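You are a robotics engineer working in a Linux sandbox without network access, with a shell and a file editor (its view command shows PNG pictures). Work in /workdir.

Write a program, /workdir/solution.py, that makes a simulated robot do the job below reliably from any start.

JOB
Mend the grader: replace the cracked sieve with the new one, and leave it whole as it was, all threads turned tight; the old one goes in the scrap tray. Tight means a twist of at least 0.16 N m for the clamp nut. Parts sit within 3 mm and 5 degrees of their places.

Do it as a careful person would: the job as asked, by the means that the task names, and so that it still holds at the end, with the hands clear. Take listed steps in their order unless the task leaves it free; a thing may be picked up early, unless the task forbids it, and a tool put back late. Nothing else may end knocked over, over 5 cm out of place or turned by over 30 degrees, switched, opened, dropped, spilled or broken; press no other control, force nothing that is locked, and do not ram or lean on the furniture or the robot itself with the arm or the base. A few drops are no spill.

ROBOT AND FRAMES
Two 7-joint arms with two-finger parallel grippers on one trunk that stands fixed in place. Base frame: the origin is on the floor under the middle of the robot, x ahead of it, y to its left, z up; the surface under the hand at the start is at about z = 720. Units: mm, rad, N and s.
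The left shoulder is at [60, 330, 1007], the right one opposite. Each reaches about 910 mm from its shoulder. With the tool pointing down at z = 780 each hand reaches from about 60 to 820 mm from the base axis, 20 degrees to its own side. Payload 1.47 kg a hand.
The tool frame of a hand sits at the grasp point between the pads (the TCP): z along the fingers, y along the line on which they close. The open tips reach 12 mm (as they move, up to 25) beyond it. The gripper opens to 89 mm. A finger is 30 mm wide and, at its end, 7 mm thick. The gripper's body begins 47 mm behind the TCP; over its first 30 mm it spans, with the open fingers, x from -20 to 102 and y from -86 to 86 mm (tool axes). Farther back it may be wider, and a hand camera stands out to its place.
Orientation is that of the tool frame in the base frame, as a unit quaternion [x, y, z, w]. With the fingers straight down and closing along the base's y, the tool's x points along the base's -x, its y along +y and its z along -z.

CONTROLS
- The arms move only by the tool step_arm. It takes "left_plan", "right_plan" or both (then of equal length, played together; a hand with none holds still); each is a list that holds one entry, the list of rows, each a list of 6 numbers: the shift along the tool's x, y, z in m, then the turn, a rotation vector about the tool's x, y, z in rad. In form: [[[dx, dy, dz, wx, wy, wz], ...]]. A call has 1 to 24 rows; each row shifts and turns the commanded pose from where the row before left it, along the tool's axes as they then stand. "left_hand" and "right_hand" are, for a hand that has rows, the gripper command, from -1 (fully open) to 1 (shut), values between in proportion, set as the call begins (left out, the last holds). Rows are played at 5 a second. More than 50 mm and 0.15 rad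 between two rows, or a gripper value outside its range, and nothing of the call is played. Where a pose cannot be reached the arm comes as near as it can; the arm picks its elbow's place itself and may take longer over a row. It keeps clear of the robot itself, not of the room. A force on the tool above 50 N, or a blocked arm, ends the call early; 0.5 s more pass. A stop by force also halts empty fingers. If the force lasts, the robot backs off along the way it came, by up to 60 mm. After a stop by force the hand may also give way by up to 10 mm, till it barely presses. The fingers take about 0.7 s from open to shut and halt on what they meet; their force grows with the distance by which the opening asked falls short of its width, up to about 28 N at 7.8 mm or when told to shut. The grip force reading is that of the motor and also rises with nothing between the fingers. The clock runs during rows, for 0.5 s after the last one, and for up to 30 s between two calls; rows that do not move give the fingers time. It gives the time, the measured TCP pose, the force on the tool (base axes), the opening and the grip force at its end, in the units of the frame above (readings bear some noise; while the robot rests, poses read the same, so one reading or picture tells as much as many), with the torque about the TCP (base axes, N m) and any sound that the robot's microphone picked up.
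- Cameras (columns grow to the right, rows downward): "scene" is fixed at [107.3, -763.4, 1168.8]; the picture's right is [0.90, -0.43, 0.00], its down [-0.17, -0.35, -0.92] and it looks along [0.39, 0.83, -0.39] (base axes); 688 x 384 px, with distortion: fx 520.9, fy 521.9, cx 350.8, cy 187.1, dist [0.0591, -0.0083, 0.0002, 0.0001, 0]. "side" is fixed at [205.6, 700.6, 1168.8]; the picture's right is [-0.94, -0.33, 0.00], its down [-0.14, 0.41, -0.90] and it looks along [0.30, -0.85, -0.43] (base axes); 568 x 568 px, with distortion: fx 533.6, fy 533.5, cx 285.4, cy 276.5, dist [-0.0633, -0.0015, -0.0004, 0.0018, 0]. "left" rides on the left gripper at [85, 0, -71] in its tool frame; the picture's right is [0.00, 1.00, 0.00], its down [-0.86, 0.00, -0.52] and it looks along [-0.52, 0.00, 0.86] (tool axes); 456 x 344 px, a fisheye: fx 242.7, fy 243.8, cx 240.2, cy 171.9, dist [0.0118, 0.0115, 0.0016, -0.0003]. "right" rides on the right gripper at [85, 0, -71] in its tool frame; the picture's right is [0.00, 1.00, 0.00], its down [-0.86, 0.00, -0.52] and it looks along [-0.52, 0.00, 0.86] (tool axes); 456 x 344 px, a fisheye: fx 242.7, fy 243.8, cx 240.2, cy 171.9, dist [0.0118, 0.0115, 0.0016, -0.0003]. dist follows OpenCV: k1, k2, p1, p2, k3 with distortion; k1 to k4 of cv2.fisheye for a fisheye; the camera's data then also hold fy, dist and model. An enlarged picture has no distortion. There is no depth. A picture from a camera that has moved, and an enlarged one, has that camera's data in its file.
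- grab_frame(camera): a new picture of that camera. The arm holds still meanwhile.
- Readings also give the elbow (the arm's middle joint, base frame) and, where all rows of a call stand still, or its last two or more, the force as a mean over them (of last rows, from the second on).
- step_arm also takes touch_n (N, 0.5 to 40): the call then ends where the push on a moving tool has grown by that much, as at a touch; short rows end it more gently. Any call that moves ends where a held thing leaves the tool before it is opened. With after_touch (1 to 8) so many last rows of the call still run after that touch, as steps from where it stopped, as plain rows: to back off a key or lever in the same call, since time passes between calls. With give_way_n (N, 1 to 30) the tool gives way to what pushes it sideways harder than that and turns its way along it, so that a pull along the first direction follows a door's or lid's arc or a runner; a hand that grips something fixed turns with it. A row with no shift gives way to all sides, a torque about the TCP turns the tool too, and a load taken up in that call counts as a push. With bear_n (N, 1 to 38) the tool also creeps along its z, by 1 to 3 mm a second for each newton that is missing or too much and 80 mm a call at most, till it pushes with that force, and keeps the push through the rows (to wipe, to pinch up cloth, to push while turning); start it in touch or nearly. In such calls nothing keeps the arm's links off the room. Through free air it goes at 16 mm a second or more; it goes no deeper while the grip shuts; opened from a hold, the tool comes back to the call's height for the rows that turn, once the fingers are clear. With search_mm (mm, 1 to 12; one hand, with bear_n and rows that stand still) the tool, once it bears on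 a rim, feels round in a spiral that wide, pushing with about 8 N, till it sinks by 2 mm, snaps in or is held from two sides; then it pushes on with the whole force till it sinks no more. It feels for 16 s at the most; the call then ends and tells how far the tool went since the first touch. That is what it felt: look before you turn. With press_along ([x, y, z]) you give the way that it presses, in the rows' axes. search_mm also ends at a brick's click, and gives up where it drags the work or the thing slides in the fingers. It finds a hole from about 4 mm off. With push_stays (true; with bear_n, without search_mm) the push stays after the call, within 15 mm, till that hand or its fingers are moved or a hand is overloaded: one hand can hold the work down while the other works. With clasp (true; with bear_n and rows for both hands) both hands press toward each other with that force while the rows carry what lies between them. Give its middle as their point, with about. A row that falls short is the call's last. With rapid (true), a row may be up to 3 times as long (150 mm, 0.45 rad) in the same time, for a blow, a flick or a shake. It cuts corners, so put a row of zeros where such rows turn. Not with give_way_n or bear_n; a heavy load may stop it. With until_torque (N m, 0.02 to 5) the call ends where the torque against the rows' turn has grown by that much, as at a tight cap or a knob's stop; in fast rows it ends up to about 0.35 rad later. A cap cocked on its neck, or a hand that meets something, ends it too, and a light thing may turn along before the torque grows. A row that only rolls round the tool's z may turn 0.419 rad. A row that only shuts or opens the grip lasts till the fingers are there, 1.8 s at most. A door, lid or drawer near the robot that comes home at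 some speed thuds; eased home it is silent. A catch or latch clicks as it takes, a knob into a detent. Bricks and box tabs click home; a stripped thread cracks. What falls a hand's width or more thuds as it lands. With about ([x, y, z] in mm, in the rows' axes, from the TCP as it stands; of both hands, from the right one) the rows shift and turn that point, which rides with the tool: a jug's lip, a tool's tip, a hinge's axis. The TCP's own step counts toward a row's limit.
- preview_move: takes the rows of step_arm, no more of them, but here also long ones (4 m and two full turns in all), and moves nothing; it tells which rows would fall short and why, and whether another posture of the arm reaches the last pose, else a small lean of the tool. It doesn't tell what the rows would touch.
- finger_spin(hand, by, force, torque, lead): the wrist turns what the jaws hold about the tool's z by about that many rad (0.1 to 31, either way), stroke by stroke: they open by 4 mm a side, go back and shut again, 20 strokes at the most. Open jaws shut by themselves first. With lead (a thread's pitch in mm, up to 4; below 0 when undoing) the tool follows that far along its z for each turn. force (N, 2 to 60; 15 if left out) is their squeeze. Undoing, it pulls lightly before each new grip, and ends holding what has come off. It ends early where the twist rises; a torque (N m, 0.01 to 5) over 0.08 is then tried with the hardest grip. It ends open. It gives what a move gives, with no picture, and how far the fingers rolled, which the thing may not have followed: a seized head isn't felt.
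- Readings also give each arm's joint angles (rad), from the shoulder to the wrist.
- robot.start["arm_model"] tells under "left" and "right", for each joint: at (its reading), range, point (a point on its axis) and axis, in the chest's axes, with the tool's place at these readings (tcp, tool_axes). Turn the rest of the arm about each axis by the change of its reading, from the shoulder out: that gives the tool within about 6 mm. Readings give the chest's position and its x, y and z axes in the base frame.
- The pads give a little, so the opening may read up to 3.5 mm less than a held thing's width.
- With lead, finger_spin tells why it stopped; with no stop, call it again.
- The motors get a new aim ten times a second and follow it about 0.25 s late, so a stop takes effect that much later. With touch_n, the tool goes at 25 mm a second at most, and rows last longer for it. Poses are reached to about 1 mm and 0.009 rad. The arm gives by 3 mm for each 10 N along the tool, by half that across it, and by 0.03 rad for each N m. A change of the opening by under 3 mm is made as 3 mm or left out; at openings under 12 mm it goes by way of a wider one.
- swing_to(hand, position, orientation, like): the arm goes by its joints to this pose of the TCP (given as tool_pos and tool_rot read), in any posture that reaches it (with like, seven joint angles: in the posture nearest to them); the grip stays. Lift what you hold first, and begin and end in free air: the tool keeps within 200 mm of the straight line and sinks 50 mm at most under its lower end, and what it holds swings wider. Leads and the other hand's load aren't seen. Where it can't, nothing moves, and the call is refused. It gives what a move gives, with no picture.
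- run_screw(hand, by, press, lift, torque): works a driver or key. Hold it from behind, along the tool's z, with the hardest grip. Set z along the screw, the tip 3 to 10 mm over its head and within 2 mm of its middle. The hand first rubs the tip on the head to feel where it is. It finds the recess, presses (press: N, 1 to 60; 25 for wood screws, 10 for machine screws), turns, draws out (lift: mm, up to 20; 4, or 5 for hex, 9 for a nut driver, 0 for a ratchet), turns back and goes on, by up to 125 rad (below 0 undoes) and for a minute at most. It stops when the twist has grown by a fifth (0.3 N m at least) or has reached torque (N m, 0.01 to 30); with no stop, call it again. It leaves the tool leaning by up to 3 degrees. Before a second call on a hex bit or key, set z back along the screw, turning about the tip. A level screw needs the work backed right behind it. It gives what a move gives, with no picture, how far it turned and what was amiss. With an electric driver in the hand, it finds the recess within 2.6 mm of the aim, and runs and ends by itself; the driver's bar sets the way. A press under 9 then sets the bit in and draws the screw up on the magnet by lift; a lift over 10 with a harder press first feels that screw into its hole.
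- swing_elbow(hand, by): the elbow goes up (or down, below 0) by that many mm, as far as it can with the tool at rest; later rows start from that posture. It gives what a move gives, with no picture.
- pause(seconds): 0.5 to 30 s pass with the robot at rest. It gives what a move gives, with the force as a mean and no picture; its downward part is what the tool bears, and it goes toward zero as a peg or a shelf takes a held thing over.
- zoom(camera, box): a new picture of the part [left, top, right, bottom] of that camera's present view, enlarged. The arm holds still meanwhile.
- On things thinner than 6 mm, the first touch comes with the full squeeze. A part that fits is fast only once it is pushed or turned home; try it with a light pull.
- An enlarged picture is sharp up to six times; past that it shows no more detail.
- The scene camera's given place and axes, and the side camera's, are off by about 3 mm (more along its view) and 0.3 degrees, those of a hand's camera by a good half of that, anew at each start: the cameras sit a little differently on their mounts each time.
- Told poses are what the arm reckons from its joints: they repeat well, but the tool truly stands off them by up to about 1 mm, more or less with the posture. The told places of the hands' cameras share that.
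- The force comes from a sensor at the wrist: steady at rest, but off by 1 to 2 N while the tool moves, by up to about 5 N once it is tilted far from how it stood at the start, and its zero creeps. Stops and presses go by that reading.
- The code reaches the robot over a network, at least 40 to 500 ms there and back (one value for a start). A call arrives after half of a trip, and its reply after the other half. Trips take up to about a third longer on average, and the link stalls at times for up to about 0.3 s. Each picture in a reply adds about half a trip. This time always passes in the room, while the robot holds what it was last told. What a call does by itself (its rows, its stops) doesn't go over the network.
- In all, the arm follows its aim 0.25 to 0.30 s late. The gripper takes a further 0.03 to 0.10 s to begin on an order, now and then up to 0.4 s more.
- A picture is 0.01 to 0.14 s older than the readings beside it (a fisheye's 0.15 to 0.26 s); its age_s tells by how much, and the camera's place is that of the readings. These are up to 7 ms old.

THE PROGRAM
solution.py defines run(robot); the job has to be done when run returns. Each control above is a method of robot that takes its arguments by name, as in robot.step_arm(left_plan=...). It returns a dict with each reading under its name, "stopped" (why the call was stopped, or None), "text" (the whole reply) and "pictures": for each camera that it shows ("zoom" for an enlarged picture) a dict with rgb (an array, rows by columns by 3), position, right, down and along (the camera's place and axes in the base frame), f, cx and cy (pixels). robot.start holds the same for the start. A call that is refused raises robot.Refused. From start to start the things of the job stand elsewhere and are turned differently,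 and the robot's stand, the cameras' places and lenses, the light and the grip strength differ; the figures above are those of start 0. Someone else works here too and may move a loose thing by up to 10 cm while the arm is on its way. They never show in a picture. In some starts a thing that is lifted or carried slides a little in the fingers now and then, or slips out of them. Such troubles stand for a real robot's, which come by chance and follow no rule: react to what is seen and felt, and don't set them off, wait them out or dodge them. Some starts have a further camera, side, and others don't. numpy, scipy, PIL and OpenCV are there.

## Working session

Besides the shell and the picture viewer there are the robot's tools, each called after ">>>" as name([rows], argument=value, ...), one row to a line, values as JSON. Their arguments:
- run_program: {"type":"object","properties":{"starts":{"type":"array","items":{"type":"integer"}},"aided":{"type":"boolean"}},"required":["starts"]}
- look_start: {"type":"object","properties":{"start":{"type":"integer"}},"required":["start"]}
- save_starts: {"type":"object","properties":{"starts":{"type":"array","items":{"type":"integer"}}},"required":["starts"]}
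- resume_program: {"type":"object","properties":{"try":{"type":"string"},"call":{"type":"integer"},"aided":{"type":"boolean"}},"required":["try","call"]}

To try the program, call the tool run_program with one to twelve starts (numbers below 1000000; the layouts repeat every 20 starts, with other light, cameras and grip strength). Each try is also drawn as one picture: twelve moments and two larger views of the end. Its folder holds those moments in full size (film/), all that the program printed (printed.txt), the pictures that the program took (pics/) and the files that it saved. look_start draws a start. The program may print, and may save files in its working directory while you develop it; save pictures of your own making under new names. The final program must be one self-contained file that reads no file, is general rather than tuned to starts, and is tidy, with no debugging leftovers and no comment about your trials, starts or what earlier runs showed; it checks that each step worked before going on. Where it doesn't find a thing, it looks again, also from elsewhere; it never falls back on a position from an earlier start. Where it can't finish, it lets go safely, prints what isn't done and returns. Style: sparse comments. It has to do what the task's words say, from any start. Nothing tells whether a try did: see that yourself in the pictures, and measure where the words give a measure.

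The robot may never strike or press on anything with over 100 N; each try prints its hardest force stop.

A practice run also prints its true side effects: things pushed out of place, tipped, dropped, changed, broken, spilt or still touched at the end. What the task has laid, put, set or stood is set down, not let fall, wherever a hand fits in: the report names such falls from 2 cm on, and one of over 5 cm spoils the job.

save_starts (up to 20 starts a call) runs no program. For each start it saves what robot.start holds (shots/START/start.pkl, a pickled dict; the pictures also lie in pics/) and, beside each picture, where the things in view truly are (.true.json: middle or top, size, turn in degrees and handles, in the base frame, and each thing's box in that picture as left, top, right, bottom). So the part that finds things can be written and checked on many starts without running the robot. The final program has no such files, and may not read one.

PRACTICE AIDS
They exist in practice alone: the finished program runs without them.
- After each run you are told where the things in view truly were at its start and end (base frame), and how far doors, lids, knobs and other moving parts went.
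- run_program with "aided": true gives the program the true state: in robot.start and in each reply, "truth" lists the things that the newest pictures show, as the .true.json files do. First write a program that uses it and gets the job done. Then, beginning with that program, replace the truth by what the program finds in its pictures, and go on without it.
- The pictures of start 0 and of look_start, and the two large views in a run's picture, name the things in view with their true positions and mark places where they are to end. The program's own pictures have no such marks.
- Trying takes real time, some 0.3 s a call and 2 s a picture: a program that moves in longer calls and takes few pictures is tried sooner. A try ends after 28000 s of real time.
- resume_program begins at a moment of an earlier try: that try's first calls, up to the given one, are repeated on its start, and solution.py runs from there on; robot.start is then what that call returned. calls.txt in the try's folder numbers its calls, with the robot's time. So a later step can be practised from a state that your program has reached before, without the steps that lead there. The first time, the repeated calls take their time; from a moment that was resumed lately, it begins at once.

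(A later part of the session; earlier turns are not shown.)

```bash
cd /workdir; mkdir -p tools view; cat > tools/sum.py <<'E'
import pickle, json, glob, os, sys
import numpy as np
for s in map(int,sys.argv[1:]):
    st=pickle.load(open(f'shots/{s}/start.pkl','rb'))
    th={}
    for f in glob.glob(f'shots/{s}/pics/*.true.json'):
        for t in json.load(open(f))['things']:
            if 'centre' in t: th[t['name']+str(t['centre'][:2]) if t['name']=='thumb nut' else t['name']]=t
    print('==',s,list(st['pictures']),st['left_tool_pos'],st['right_tool_pos'],st['chest position'], np.round(st['chest axes'][0],3))
    for k,t in sorted(th.items(),key=lambda kv:(kv[1]['centre'][0],kv[1]['centre'][2])):
        print('   ',t['name'],t['centre'],t['size'],t['yaw'],t['foot_top_z'])
E
python3 tools/sum.py $(seq 0 19)
```

```text
== 0 ['scene', 'right', 'left', 'side'] [447.9, 116.7, 1043.6] [396.9, -236.1, 1053.2] [-0.1, -0.0, 1007.0] [ 1. -0.  0.]
    red plug [394.0, -446.0, 726.0] [13.0, 12.0, 72.0] 0.0 [720.0, 732.0]
    new sieve [407.0, -279.0, 733.0] [112.0, 112.0, 27.0] 169.0 [720.0, 747.0]
    scrap tray [424.0, 149.0, 737.0] [160.0, 160.0, 35.0] -106.0 [720.0, 755.0]
    thumb nut [447.0, 330.0, 728.0] [28.0, 28.0, 16.0] -90.0 [720.0, 736.0]
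    thumb nut [447.0, 410.0, 728.0] [28.0, 28.0, 16.0] -90.0 [720.0, 736.0]
    blue plug [488.0, -474.0, 726.0] [13.0, 12.0, 56.0] 0.0 [720.0, 732.0]
    green sieve [507.0, -100.0, 759.0] [112.0, 112.0, 27.0] -90.0 [746.0, 773.0]
    blue sieve [507.0, -100.0, 780.0] [112.0, 112.0, 27.0] -90.0 [767.0, 794.0]
    grader base [507.0, -100.0, 795.0] [140.0, 140.0, 150.0] -90.0 [720.0, 870.0]
    cracked sieve [507.0, -100.0, 801.0] [112.0, 112.0, 27.0] -90.0 [788.0, 815.0]
    red sieve [507.0, -100.0, 822.0] [112.0, 112.0, 27.0] -90.0 [809.0, 836.0]
    grader lid [507.0, -100.0, 844.0] [112.0, 112.0, 28.0] -90.0 [830.0, 858.0]
    clamp nut [507.0, -100.0, 869.0] [40.0, 40.0, 20.0] -90.0 [859.0, 879.0]
    die block [597.0, 365.0, 738.0] [170.0, 50.0, 36.0] -90.0 [720.0, 756.0]
    spindle [597.0, 325.0, 765.0] [50.0, 43.0, 83.0] -90.0 [724.0, 807.0]
== 1 ['scene', 'right', 'left', 'side'] [419.9, 194.7, 1084.7] [440.9, -140.0, 1016.9] [0.1, -0.0, 1007.1] [ 1. -0.  0.]
    black plug [447.0, -406.0, 726.0] [13.0, 12.0, 52.0] 0.0 [720.0, 732.0]
    red plug [494.0, -296.0, 726.0] [13.0, 12.0, 72.0] 0.0 [720.0, 732.0]
    new sieve [506.0, -111.0, 733.0] [112.0, 112.0, 27.0] -163.0 [720.0, 747.0]
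    blue plug [588.0, -324.0, 726.0] [13.0, 12.0, 56.0] 0.0 [720.0, 732.0]
    green sieve [607.0, 50.0, 759.0] [112.0, 112.0, 27.0] -90.0 [746.0, 773.0]
    blue sieve [607.0, 50.0, 780.0] [112.0, 112.0, 27.0] -90.0 [767.0, 794.0]
    grader base [607.0, 50.0, 795.0] [140.0, 140.0, 150.0] -90.0 [720.0, 870.0]
    cracked sieve [607.0, 50.0, 801.0] [112.0, 112.0, 27.0] -90.0 [788.0, 815.0]
    red sieve [607.0, 50.0, 822.0] [112.0, 112.0, 27.0] -90.0 [809.0, 836.0]
    grader lid [607.0, 50.0, 844.0] [112.0, 112.0, 28.0] -90.0 [830.0, 858.0]
    clamp nut [607.0, 50.0, 869.0] [40.0, 40.0, 20.0] -90.0 [859.0, 879.0]
== 2 ['scene', 'right', 'left', 'side'] [458.6, 61.3, 979.7] [394.6, -240.8, 1068.6] [0.0, 0.0, 1007.1] [ 1. -0.  0.]
    red plug [444.0, -446.0, 726.0] [13.0, 12.0, 72.0] 0.0 [720.0, 732.0]
    thumb nut [497.0, 330.0, 728.0] [28.0, 28.0, 16.0] -90.0 [720.0, 736.0]
    thumb nut [497.0, 410.0, 728.0] [28.0, 28.0, 16.0] -90.0 [720.0, 736.0]
    blue plug [538.0, -474.0, 726.0] [13.0, 12.0, 56.0] 0.0 [720.0, 732.0]
    new sieve [539.0, -283.0, 733.0] [112.0, 112.0, 27.0] 38.0 [720.0, 747.0]
    green sieve [557.0, -100.0, 759.0] [112.0, 112.0, 27.0] -90.0 [746.0, 773.0]
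    blue sieve [557.0, -100.0, 780.0] [112.0, 112.0, 27.0] -90.0 [767.0, 794.0]
    grader base [557.0, -100.0, 795.0] [140.0, 140.0, 150.0] -90.0 [720.0, 870.0]
    cracked sieve [557.0, -100.0, 801.0] [112.0, 112.0, 27.0] -90.0 [788.0, 815.0]
    red sieve [557.0, -100.0, 822.0] [112.0, 112.0, 27.0] -90.0 [809.0, 836.0]
    grader lid [557.0, -100.0, 844.0] [112.0, 112.0, 28.0] -90.0 [830.0, 858.0]
    clamp nut [557.0, -100.0, 869.0] [40.0, 40.0, 20.0] -90.0 [859.0, 879.0]
    scrap tray [594.0, 114.0, 737.0] [160.0, 160.0, 35.0] -55.0 [720.0, 755.0]
    die block [647.0, 365.0, 738.0] [170.0, 50.0, 36.0] -90.0 [720.0, 756.0]
    spindle [647.0, 325.0, 765.0] [50.0, 43.0, 83.0] -90.0 [724.0, 807.0]
== 3 ['scene', 'right', 'left', 'side'] [382.7, 260.1, 1109.8] [521.2, -80.4, 1043.0] [0.1, -0.1, 1006.9] [ 1. -0.  0.]
    red plug [394.0, -246.0, 726.0] [13.0, 12.0, 72.0] 0.0 [720.0, 732.0]
    new sieve [420.0, -80.0, 733.0] [112.0, 112.0, 27.0] -98.0 [720.0, 747.0]
    blue plug [488.0, -274.0, 726.0] [13.0, 12.0, 56.0] 0.0 [720.0, 732.0]
    scrap tray [505.0, 317.0, 737.0] [160.0, 160.0, 35.0] -56.0 [720.0, 755.0]
    green sieve [507.0, 100.0, 759.0] [112.0, 112.0, 27.0] -90.0 [746.0, 773.0]
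    blue sieve [507.0, 100.0, 780.0] [112.0, 112.0, 27.0] -90.0 [767.0, 794.0]
    grader base [507.0, 100.0, 795.0] [140.0, 140.0, 150.0] -90.0 [720.0, 870.0]
    cracked sieve [507.0, 100.0, 801.0] [112.0, 112.0, 27.0] -90.0 [788.0, 815.0]
    red sieve [507.0, 100.0, 822.0] [112.0, 112.0, 27.0] -90.0 [809.0, 836.0]
    grader lid [507.0, 100.0, 844.0] [112.0, 112.0, 28.0] -90.0 [830.0, 858.0]
    clamp nut [507.0, 100.0, 869.0] [40.0, 40.0, 20.0] -90.0 [859.0, 879.0]
== 4 ['scene', 'right', 'left', 'side'] [422.7, 188.5, 1043.5] [432.1, -164.3, 1060.0] [0.0, 0.1, 1007.0] [ 1. -0.  0.]
    black plug [447.0, -406.0, 726.0] [13.0, 12.0, 52.0] 0.0 [720.0, 732.0]
    red plug [494.0, -296.0, 726.0] [13.0, 12.0, 72.0] 0.0 [720.0, 732.0]
    thumb nut [547.0, 480.0, 728.0] [28.0, 28.0, 16.0] -90.0 [720.0, 736.0]
    new sieve [560.0, -116.0, 733.0] [112.0, 112.0, 27.0] 122.0 [720.0, 747.0]
    scrap tray [586.0, 278.0, 737.0] [160.0, 160.0, 35.0] -119.0 [720.0, 755.0]
    blue plug [588.0, -324.0, 726.0] [13.0, 12.0, 56.0] 0.0 [720.0, 732.0]
    green sieve [607.0, 50.0, 759.0] [112.0, 112.0, 27.0] -90.0 [746.0, 773.0]
    blue sieve [607.0, 50.0, 780.0] [112.0, 112.0, 27.0] -90.0 [767.0, 794.0]
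    grader base [607.0, 50.0, 795.0] [140.0, 140.0, 150.0] -90.0 [720.0, 870.0]
    cracked sieve [607.0, 50.0, 801.0] [112.0, 112.0, 27.0] -90.0 [788.0, 815.0]
    red sieve [607.0, 50.0, 822.0] [112.0, 112.0, 27.0] -90.0 [809.0, 836.0]
    grader lid [607.0, 50.0, 844.0] [112.0, 112.0, 28.0] -90.0 [830.0, 858.0]
    clamp nut [607.0, 50.0, 869.0] [40.0, 40.0, 20.0] -90.0 [859.0, 879.0]
== 5 ['scene', 'right', 'left', 'side'] [379.1, 98.6, 1109.2] [389.7, -250.6, 1105.1] [0.0, 0.1, 1006.9] [ 1. -0.  0.]
    red plug [494.0, -446.0, 726.0] [13.0, 12.0, 72.0] 0.0 [720.0, 732.0]
    new sieve [586.0, -285.0, 733.0] [112.0, 112.0, 27.0] -95.0 [720.0, 747.0]
    green sieve [607.0, -100.0, 759.0] [112.0, 112.0, 27.0] -90.0 [746.0, 773.0]
    blue sieve [607.0, -100.0, 780.0] [112.0, 112.0, 27.0] -90.0 [767.0, 794.0]
    cracked sieve [607.0, -100.0, 801.0] [112.0, 112.0, 27.0] -90.0 [788.0, 815.0]
    red sieve [607.0, -100.0, 822.0] [112.0, 112.0, 27.0] -90.0 [809.0, 836.0]
    grader lid [607.0, -100.0, 844.0] [112.0, 112.0, 28.0] -90.0 [830.0, 858.0]
    clamp nut [607.0, -100.0, 869.0] [40.0, 40.0, 20.0] -90.0 [859.0, 879.0]
== 6 ['scene', 'right', 'left', 'side'] [381.0, 89.2, 1080.4] [420.6, -192.5, 1053.1] [0.0, -0.2, 1006.9] [ 1. -0.  0.]
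    red plug [444.0, -396.0, 726.0] [13.0, 12.0, 72.0] 0.0 [720.0, 732.0]
    scrap tray [480.0, 197.0, 737.0] [160.0, 160.0, 35.0] -109.0 [720.0, 755.0]
    new sieve [526.0, -248.0, 733.0] [112.0, 112.0, 27.0] -154.0 [720.0, 747.0]
    blue plug [538.0, -424.0, 726.0] [13.0, 12.0, 56.0] 0.0 [720.0, 732.0]
    green sieve [557.0, -50.0, 759.0] [112.0, 112.0, 27.0] -90.0 [746.0, 773.0]
    blue sieve [557.0, -50.0, 780.0] [112.0, 112.0, 27.0] -90.0 [767.0, 794.0]
    grader base [557.0, -50.0, 795.0] [140.0, 140.0, 150.0] -90.0 [720.0, 870.0]
    cracked sieve [557.0, -50.0, 801.0] [112.0, 112.0, 27.0] -90.0 [788.0, 815.0]
    red sieve [557.0, -50.0, 822.0] [112.0, 112.0, 27.0] -90.0 [809.0, 836.0]
    grader lid [557.0, -50.0, 844.0] [112.0, 112.0, 28.0] -90.0 [830.0, 858.0]
    clamp nut [557.0, -50.0, 869.0] [40.0, 40.0, 20.0] -90.0 [859.0, 879.0]
== 7 ['scene', 'right', 'left', 'side'] [425.9, 183.3, 1042.5] [430.9, -170.5, 1038.9] [-0.1, -0.0, 1007.1] [ 1. -0.  0.]
    black plug [347.0, -456.0, 726.0] [13.0, 12.0, 52.0] 0.0 [720.0, 732.0]
    red plug [394.0, -346.0, 726.0] [13.0, 12.0, 72.0] 0.0 [720.0, 732.0]
    thumb nut [447.0, 430.0, 728.0] [28.0, 28.0, 16.0] -90.0 [720.0, 736.0]
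    blue plug [488.0, -374.0, 726.0] [13.0, 12.0, 56.0] 0.0 [720.0, 732.0]
    green sieve [507.0, 0.0, 759.0] [112.0, 112.0, 27.0] -90.0 [746.0, 773.0]
    blue sieve [507.0, 0.0, 780.0] [112.0, 112.0, 27.0] -90.0 [767.0, 794.0]
    grader base [507.0, 0.0, 795.0] [140.0, 140.0, 150.0] -90.0 [720.0, 870.0]
    cracked sieve [507.0, 0.0, 801.0] [112.0, 112.0, 27.0] -90.0 [788.0, 815.0]
    red sieve [507.0, 0.0, 822.0] [112.0, 112.0, 27.0] -90.0 [809.0, 836.0]
    grader lid [507.0, 0.0, 844.0] [112.0, 112.0, 28.0] -90.0 [830.0, 858.0]
    clamp nut [507.0, 0.0, 869.0] [40.0, 40.0, 20.0] -90.0 [859.0, 879.0]
    new sieve [543.0, -207.0, 733.0] [112.0, 112.0, 27.0] -109.0 [720.0, 747.0]
    die block [597.0, 465.0, 738.0] [170.0, 50.0, 36.0] -90.0 [720.0, 756.0]
    spindle [597.0, 425.0, 765.0] [50.0, 43.0, 83.0] -90.0 [724.0, 807.0]
    scrap tray [619.0, 234.0, 737.0] [160.0, 160.0, 35.0] -72.0 [720.0, 755.0]
== 8 ['scene', 'right', 'left', 'side'] [390.7, 247.8, 1071.9] [442.4, -134.2, 1035.4] [-0.1, 0.0, 1006.9] [1. 0. 0.]
    black plug [347.0, -406.0, 726.0] [13.0, 12.0, 52.0] 0.0 [720.0, 732.0]
    red plug [394.0, -296.0, 726.0] [13.0, 12.0, 72.0] 0.0 [720.0, 732.0]
    thumb nut [447.0, 480.0, 728.0] [28.0, 28.0, 16.0] -90.0 [720.0, 736.0]
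    blue plug [488.0, -324.0, 726.0] [13.0, 12.0, 56.0] 0.0 [720.0, 732.0]
    green sieve [507.0, 50.0, 759.0] [112.0, 112.0, 27.0] -90.0 [746.0, 773.0]
    blue sieve [507.0, 50.0, 780.0] [112.0, 112.0, 27.0] -90.0 [767.0, 794.0]
    grader base [507.0, 50.0, 795.0] [140.0, 140.0, 150.0] -90.0 [720.0, 870.0]
    cracked sieve [507.0, 50.0, 801.0] [112.0, 112.0, 27.0] -90.0 [788.0, 815.0]
    red sieve [507.0, 50.0, 822.0] [112.0, 112.0, 27.0] -90.0 [809.0, 836.0]
    grader lid [507.0, 50.0, 844.0] [112.0, 112.0, 28.0] -90.0 [830.0, 858.0]
    clamp nut [507.0, 50.0, 869.0] [40.0, 40.0, 20.0] -90.0 [859.0, 879.0]
    new sieve [513.0, -142.0, 733.0] [112.0, 112.0, 27.0] 142.0 [720.0, 747.0]
    scrap tray [536.0, 288.0, 737.0] [160.0, 160.0, 35.0] -69.0 [720.0, 755.0]
    spindle [597.0, 475.0, 765.0] [50.0, 43.0, 83.0] -90.0 [724.0, 807.0]
== 9 ['scene', 'right', 'left', 'side'] [442.1, 136.1, 1030.8] [364.9, -142.8, 1100.0] [0.1, -0.1, 1006.9] [ 1. -0.  0.]
    new sieve [528.0, -236.0, 733.0] [112.0, 112.0, 27.0] -33.0 [720.0, 747.0]
    thumb nut [547.0, 380.0, 728.0] [28.0, 28.0, 16.0] -90.0 [720.0, 736.0]
    green sieve [607.0, -50.0, 759.0] [112.0, 112.0, 27.0] -90.0 [746.0, 773.0]
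    blue sieve [607.0, -50.0, 780.0] [112.0, 112.0, 27.0] -90.0 [767.0, 794.0]
    grader base [607.0, -50.0, 795.0] [140.0, 140.0, 150.0] -90.0 [720.0, 870.0]
    cracked sieve [607.0, -50.0, 801.0] [112.0, 112.0, 27.0] -90.0 [788.0, 815.0]
    red sieve [607.0, -50.0, 822.0] [112.0, 112.0, 27.0] -90.0 [809.0, 836.0]
    grader lid [607.0, -50.0, 844.0] [112.0, 112.0, 28.0] -90.0 [830.0, 858.0]
    clamp nut [607.0, -50.0, 869.0] [40.0, 40.0, 20.0] -90.0 [859.0, 879.0]
    scrap tray [654.0, 194.0, 737.0] [160.0, 160.0, 35.0] -53.0 [720.0, 755.0]
    spindle [697.0, 375.0, 765.0] [50.0, 43.0, 83.0] -90.0 [724.0, 807.0]
== 10 ['scene', 'right', 'left', 'side'] [455.3, 256.7, 1079.7] [441.2, -139.6, 1026.8] [-0.1, 0.1, 1007.0] [ 1. -0.  0.]
    black plug [347.0, -406.0, 726.0] [13.0, 12.0, 52.0] 0.0 [720.0, 732.0]
    red plug [394.0, -296.0, 726.0] [13.0, 12.0, 72.0] 0.0 [720.0, 732.0]
    thumb nut [447.0, 480.0, 728.0] [28.0, 28.0, 16.0] -90.0 [720.0, 736.0]
    blue plug [488.0, -324.0, 726.0] [13.0, 12.0, 56.0] 0.0 [720.0, 732.0]
    scrap tray [497.0, 294.0, 737.0] [160.0, 160.0, 35.0] -126.0 [720.0, 755.0]
    green sieve [507.0, 50.0, 759.0] [112.0, 112.0, 27.0] -90.0 [746.0, 773.0]
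    blue sieve [507.0, 50.0, 780.0] [112.0, 112.0, 27.0] -90.0 [767.0, 794.0]
    grader base [507.0, 50.0, 795.0] [140.0, 140.0, 150.0] -90.0 [720.0, 870.0]
    cracked sieve [507.0, 50.0, 801.0] [112.0, 112.0, 27.0] -90.0 [788.0, 815.0]
    red sieve [507.0, 50.0, 822.0] [112.0, 112.0, 27.0] -90.0 [809.0, 836.0]
    grader lid [507.0, 50.0, 844.0] [112.0, 112.0, 28.0] -90.0 [830.0, 858.0]
    clamp nut [507.0, 50.0, 869.0] [40.0, 40.0, 20.0] -90.0 [859.0, 879.0]
    new sieve [508.0, -163.0, 733.0] [112.0, 112.0, 27.0] 131.0 [720.0, 747.0]
    spindle [597.0, 475.0, 765.0] [50.0, 43.0, 83.0] -90.0 [724.0, 807.0]
== 11 ['scene', 'right', 'left', 'side'] [438.1, 149.7, 1041.6] [434.2, -160.1, 1060.1] [-0.1, -0.1, 1007.0] [ 1. -0.  0.]
    red plug [394.0, -346.0, 726.0] [13.0, 12.0, 72.0] 0.0 [720.0, 732.0]
    new sieve [438.0, -189.0, 733.0] [112.0, 112.0, 27.0] 100.0 [720.0, 747.0]
    thumb nut [447.0, 430.0, 728.0] [28.0, 28.0, 16.0] -90.0 [720.0, 736.0]
    blue plug [488.0, -374.0, 726.0] [13.0, 12.0, 56.0] 0.0 [720.0, 732.0]
    green sieve [507.0, 0.0, 759.0] [112.0, 112.0, 27.0] -90.0 [746.0, 773.0]
    blue sieve [507.0, 0.0, 780.0] [112.0, 112.0, 27.0] -90.0 [767.0, 794.0]
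    grader base [507.0, 0.0, 795.0] [140.0, 140.0, 150.0] -90.0 [720.0, 870.0]
    cracked sieve [507.0, 0.0, 801.0] [112.0, 112.0, 27.0] -90.0 [788.0, 815.0]
    red sieve [507.0, 0.0, 822.0] [112.0, 112.0, 27.0] -90.0 [809.0, 836.0]
    grader lid [507.0, 0.0, 844.0] [112.0, 112.0, 28.0] -90.0 [830.0, 858.0]
    clamp nut [507.0, 0.0, 869.0] [40.0, 40.0, 20.0] -90.0 [859.0, 879.0]
    scrap tray [560.0, 235.0, 737.0] [160.0, 160.0, 35.0] -50.0 [720.0, 755.0]
    spindle [597.0, 425.0, 765.0] [50.0, 43.0, 83.0] -90.0 [724.0, 807.0]
== 12 ['scene', 'right', 'left', 'side'] [388.4, 49.8, 1066.1] [403.9, -224.2, 1031.1] [-0.0, -0.1, 1007.0] [ 1. -0.  0.]
    red plug [394.0, -446.0, 726.0] [13.0, 12.0, 72.0] 0.0 [720.0, 732.0]
    thumb nut [447.0, 330.0, 728.0] [28.0, 28.0, 16.0] -90.0 [720.0, 736.0]
    scrap tray [462.0, 112.0, 737.0] [160.0, 160.0, 35.0] -72.0 [720.0, 755.0]
    blue plug [488.0, -474.0, 726.0] [13.0, 12.0, 56.0] 0.0 [720.0, 732.0]
    green sieve [507.0, -100.0, 759.0] [112.0, 112.0, 27.0] -90.0 [746.0, 773.0]
    blue sieve [507.0, -100.0, 780.0] [112.0, 112.0, 27.0] -90.0 [767.0, 794.0]
    grader base [507.0, -100.0, 795.0] [140.0, 140.0, 150.0] -90.0 [720.0, 870.0]
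    cracked sieve [507.0, -100.0, 801.0] [112.0, 112.0, 27.0] -90.0 [788.0, 815.0]
    red sieve [507.0, -100.0, 822.0] [112.0, 112.0, 27.0] -90.0 [809.0, 836.0]
    grader lid [507.0, -100.0, 844.0] [112.0, 112.0, 28.0] -90.0 [830.0, 858.0]
    clamp nut [507.0, -100.0, 869.0] [40.0, 40.0, 20.0] -90.0 [859.0, 879.0]
    new sieve [518.0, -316.0, 733.0] [112.0, 112.0, 27.0] -112.0 [720.0, 747.0]
    spindle [597.0, 325.0, 765.0] [50.0, 43.0, 83.0] -90.0 [724.0, 807.0]
== 13 ['scene', 'right', 'left', 'side'] [368.4, 133.2, 1106.5] [430.0, -172.3, 1077.2] [-0.1, 0.1, 1007.0] [ 1. -0.  0.]
    red plug [444.0, -346.0, 726.0] [13.0, 12.0, 72.0] 0.0 [720.0, 732.0]
    new sieve [466.0, -209.0, 733.0] [112.0, 112.0, 27.0] -142.0 [720.0, 747.0]
    scrap tray [506.0, 197.0, 737.0] [160.0, 160.0, 35.0] -102.0 [720.0, 755.0]
    blue plug [538.0, -374.0, 726.0] [13.0, 12.0, 56.0] 0.0 [720.0, 732.0]
    green sieve [557.0, 0.0, 759.0] [112.0, 112.0, 27.0] -90.0 [746.0, 773.0]
    blue sieve [557.0, 0.0, 780.0] [112.0, 112.0, 27.0] -90.0 [767.0, 794.0]
    grader base [557.0, 0.0, 795.0] [140.0, 140.0, 150.0] -90.0 [720.0, 870.0]
    cracked sieve [557.0, 0.0, 801.0] [112.0, 112.0, 27.0] -90.0 [788.0, 815.0]
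    red sieve [557.0, 0.0, 822.0] [112.0, 112.0, 27.0] -90.0 [809.0, 836.0]
    grader lid [557.0, 0.0, 844.0] [112.0, 112.0, 28.0] -90.0 [830.0, 858.0]
    clamp nut [557.0, 0.0, 869.0] [40.0, 40.0, 20.0] -90.0 [859.0, 879.0]
== 14 ['scene', 'right', 'left', 'side'] [370.9, 126.3, 1109.5] [418.2, -198.6, 1071.2] [-0.0, -0.1, 1007.0] [ 1. -0.  0.]
    red plug [394.0, -396.0, 726.0] [13.0, 12.0, 72.0] 0.0 [720.0, 732.0]
    new sieve [483.0, -259.0, 733.0] [112.0, 112.0, 27.0] -73.0 [720.0, 747.0]
    blue plug [488.0, -424.0, 726.0] [13.0, 12.0, 56.0] 0.0 [720.0, 732.0]
    green sieve [507.0, -50.0, 759.0] [112.0, 112.0, 27.0] -90.0 [746.0, 773.0]
    blue sieve [507.0, -50.0, 780.0] [112.0, 112.0, 27.0] -90.0 [767.0, 794.0]
    grader base [507.0, -50.0, 795.0] [140.0, 140.0, 150.0] -90.0 [720.0, 870.0]
    cracked sieve [507.0, -50.0, 801.0] [112.0, 112.0, 27.0] -90.0 [788.0, 815.0]
    red sieve [507.0, -50.0, 822.0] [112.0, 112.0, 27.0] -90.0 [809.0, 836.0]
    grader lid [507.0, -50.0, 844.0] [112.0, 112.0, 28.0] -90.0 [830.0, 858.0]
    clamp nut [507.0, -50.0, 869.0] [40.0, 40.0, 20.0] -90.0 [859.0, 879.0]
    scrap tray [576.0, 130.0, 737.0] [160.0, 160.0, 35.0] -97.0 [720.0, 755.0]
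== 15 ['scene', 'right', 'left', 'side'] [442.6, 135.6, 1022.6] [415.2, -288.3, 1018.1] [0.1, 0.0, 1007.0] [ 1. -0.  0.]
    black plug [397.0, -556.0, 726.0] [13.0, 12.0, 52.0] 0.0 [720.0, 732.0]
    red plug [444.0, -446.0, 726.0] [13.0, 12.0, 72.0] 0.0 [720.0, 732.0]
    thumb nut [497.0, 330.0, 728.0] [28.0, 28.0, 16.0] -90.0 [720.0, 736.0]
    thumb nut [497.0, 410.0, 728.0] [28.0, 28.0, 16.0] -90.0 [720.0, 736.0]
    new sieve [510.0, -298.0, 733.0] [112.0, 112.0, 27.0] -124.0 [720.0, 747.0]
    blue plug [538.0, -474.0, 726.0] [13.0, 12.0, 56.0] 0.0 [720.0, 732.0]
    scrap tray [539.0, 141.0, 737.0] [160.0, 160.0, 35.0] -70.0 [720.0, 755.0]
    green sieve [557.0, -100.0, 759.0] [112.0, 112.0, 27.0] -90.0 [746.0, 773.0]
    blue sieve [557.0, -100.0, 780.0] [112.0, 112.0, 27.0] -90.0 [767.0, 794.0]
    grader base [557.0, -100.0, 795.0] [140.0, 140.0, 150.0] -90.0 [720.0, 870.0]
    cracked sieve [557.0, -100.0, 801.0] [112.0, 112.0, 27.0] -90.0 [788.0, 815.0]
    red sieve [557.0, -100.0, 822.0] [112.0, 112.0, 27.0] -90.0 [809.0, 836.0]
    grader lid [557.0, -100.0, 844.0] [112.0, 112.0, 28.0] -90.0 [830.0, 858.0]
    clamp nut [557.0, -100.0, 869.0] [40.0, 40.0, 20.0] -90.0 [859.0, 879.0]
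    spindle [647.0, 325.0, 765.0] [50.0, 43.0, 83.0] -90.0 [724.0, 807.0]
== 16 ['scene', 'right', 'left', 'side'] [379.7, 95.9, 1079.3] [398.0, -236.1, 1036.3] [0.0, -0.0, 1007.0] [ 1. -0.  0.]
    black plug [347.0, -506.0, 726.0] [13.0, 12.0, 52.0] 0.0 [720.0, 732.0]
    red plug [394.0, -396.0, 726.0] [13.0, 12.0, 72.0] 0.0 [720.0, 732.0]
    blue plug [488.0, -424.0, 726.0] [13.0, 12.0, 56.0] 0.0 [720.0, 732.0]
    green sieve [507.0, -50.0, 759.0] [112.0, 112.0, 27.0] -90.0 [746.0, 773.0]
    blue sieve [507.0, -50.0, 780.0] [112.0, 112.0, 27.0] -90.0 [767.0, 794.0]
    grader base [507.0, -50.0, 795.0] [140.0, 140.0, 150.0] -90.0 [720.0, 870.0]
    cracked sieve [507.0, -50.0, 801.0] [112.0, 112.0, 27.0] -90.0 [788.0, 815.0]
    red sieve [507.0, -50.0, 822.0] [112.0, 112.0, 27.0] -90.0 [809.0, 836.0]
    grader lid [507.0, -50.0, 844.0] [112.0, 112.0, 28.0] -90.0 [830.0, 858.0]
    clamp nut [507.0, -50.0, 869.0] [40.0, 40.0, 20.0] -90.0 [859.0, 879.0]
    scrap tray [519.0, 187.0, 737.0] [160.0, 160.0, 35.0] -77.0 [720.0, 755.0]
    new sieve [595.0, -231.0, 733.0] [112.0, 112.0, 27.0] 118.0 [720.0, 747.0]
== 17 ['scene', 'right', 'left', 'side'] [385.0, 73.5, 1103.6] [405.3, -223.6, 1060.6] [0.0, 0.1, 1007.1] [ 1. -0.  0.]
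    red plug [494.0, -446.0, 726.0] [13.0, 12.0, 72.0] 0.0 [720.0, 732.0]
    scrap tray [560.0, 170.0, 737.0] [160.0, 160.0, 35.0] -77.0 [720.0, 755.0]
    green sieve [607.0, -100.0, 759.0] [112.0, 112.0, 27.0] -90.0 [746.0, 773.0]
    blue sieve [607.0, -100.0, 780.0] [112.0, 112.0, 27.0] -90.0 [767.0, 794.0]
    grader base [607.0, -100.0, 795.0] [140.0, 140.0, 150.0] -90.0 [720.0, 870.0]
    cracked sieve [607.0, -100.0, 801.0] [112.0, 112.0, 27.0] -90.0 [788.0, 815.0]
    red sieve [607.0, -100.0, 822.0] [112.0, 112.0, 27.0] -90.0 [809.0, 836.0]
    grader lid [607.0, -100.0, 844.0] [112.0, 112.0, 28.0] -90.0 [830.0, 858.0]
    clamp nut [607.0, -100.0, 869.0] [40.0, 40.0, 20.0] -90.0 [859.0, 879.0]
    new sieve [610.0, -300.0, 733.0] [112.0, 112.0, 27.0] -29.0 [720.0, 747.0]
== 18 ['scene', 'right', 'left', 'side'] [381.6, 88.3, 1107.1] [419.5, -195.5, 1030.8] [0.0, -0.1, 1006.9] [ 1. -0.  0.]
    black plug [397.0, -506.0, 726.0] [13.0, 12.0, 52.0] 0.0 [720.0, 732.0]
    red plug [444.0, -396.0, 726.0] [13.0, 12.0, 72.0] 0.0 [720.0, 732.0]
    blue plug [538.0, -424.0, 726.0] [13.0, 12.0, 56.0] 0.0 [720.0, 732.0]
    new sieve [542.0, -239.0, 733.0] [112.0, 112.0, 27.0] -141.0 [720.0, 747.0]
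    green sieve [557.0, -50.0, 759.0] [112.0, 112.0, 27.0] -90.0 [746.0, 773.0]
    blue sieve [557.0, -50.0, 780.0] [112.0, 112.0, 27.0] -90.0 [767.0, 794.0]
    grader base [557.0, -50.0, 795.0] [140.0, 140.0, 150.0] -90.0 [720.0, 870.0]
    cracked sieve [557.0, -50.0, 801.0] [112.0, 112.0, 27.0] -90.0 [788.0, 815.0]
    red sieve [557.0, -50.0, 822.0] [112.0, 112.0, 27.0] -90.0 [809.0, 836.0]
    grader lid [557.0, -50.0, 844.0] [112.0, 112.0, 28.0] -90.0 [830.0, 858.0]
    clamp nut [557.0, -50.0, 869.0] [40.0, 40.0, 20.0] -90.0 [859.0, 879.0]
== 19 ['scene', 'right', 'left', 'side'] [381.0, 92.8, 1065.4] [483.6, -225.9, 1006.7] [0.1, 0.1, 1007.0] [1. 0. 0.]
    black plug [347.0, -506.0, 726.0] [13.0, 12.0, 52.0] 0.0 [720.0, 732.0]
    red plug [394.0, -396.0, 726.0] [13.0, 12.0, 72.0] 0.0 [720.0, 732.0]
    scrap tray [427.0, 127.0, 737.0] [160.0, 160.0, 35.0] -94.0 [720.0, 755.0]
    new sieve [440.0, -228.0, 733.0] [112.0, 112.0, 27.0] 122.0 [720.0, 747.0]
    thumb nut [447.0, 380.0, 728.0] [28.0, 28.0, 16.0] -90.0 [720.0, 736.0]
    blue plug [488.0, -424.0, 726.0] [13.0, 12.0, 56.0] 0.0 [720.0, 732.0]
    green sieve [507.0, -50.0, 759.0] [112.0, 112.0, 27.0] -90.0 [746.0, 773.0]
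    blue sieve [507.0, -50.0, 780.0] [112.0, 112.0, 27.0] -90.0 [767.0, 794.0]
    grader base [507.0, -50.0, 795.0] [140.0, 140.0, 150.0] -90.0 [720.0, 870.0]
    cracked sieve [507.0, -50.0, 801.0] [112.0, 112.0, 27.0] -90.0 [788.0, 815.0]
    red sieve [507.0, -50.0, 822.0] [112.0, 112.0, 27.0] -90.0 [809.0, 836.0]
    grader lid [507.0, -50.0, 844.0] [112.0, 112.0, 28.0] -90.0 [830.0, 858.0]
    clamp nut [507.0, -50.0, 869.0] [40.0, 40.0, 20.0] -90.0 [859.0, 879.0]
    spindle [597.0, 375.0, 765.0] [50.0, 43.0, 83.0] -90.0 [724.0, 807.0]
    leaflet [759.0, -57.0, 853.0] [420.0, 193.0, 265.0] -79.0 [720.0, 985.0]
```

```bash
cd /workdir; cat > tools/mont.py <<'E'
import sys, cv2, numpy as np
def mont(files,out,cols,scale=1,labels=None):
    ims=[cv2.imread(f) if isinstance(f,str) else f for f in files]
    if scale!=1: ims=[cv2.resize(i,None,fx=scale,fy=scale,interpolation=cv2.INTER_AREA if scale<1 else cv2.INTER_CUBIC) for i in ims]
    h=max(i.shape[0] for i in ims); w=max(i.shape[1] for i in ims)
    rows=(len(ims)+cols-1)//cols
    M=np.zeros((rows*h,cols*w,3),np.uint8)
    for k,i in enumerate(ims):
        r,c=divmod(k,cols); M[r*h:r*h+i.shape[0],c*w:c*w+i.shape[1]]=i
        lab=labels[k] if labels else (files[k] if isinstance(files[k],str) else str(k))
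        cv2.putText(M,lab[-30:],(c*w+3,r*h+14),0,0.45,(0,0,255),1)
    cv2.imwrite(out,M)
if __name__=='__main__':
    mont(sys.argv[4:],sys.argv[1],int(sys.argv[2]),float(sys.argv[3]))
E
python3 tools/mont.py view/a.png 3 1 $(for i in $(seq 0 8); do echo shots/$i/pics/000_scene.png; done); python3 tools/mont.py view/b.png 3 1 $(for i in $(seq 9 19); do echo shots/$i/pics/000_scene.png; done)
```

```text
(no output)
```

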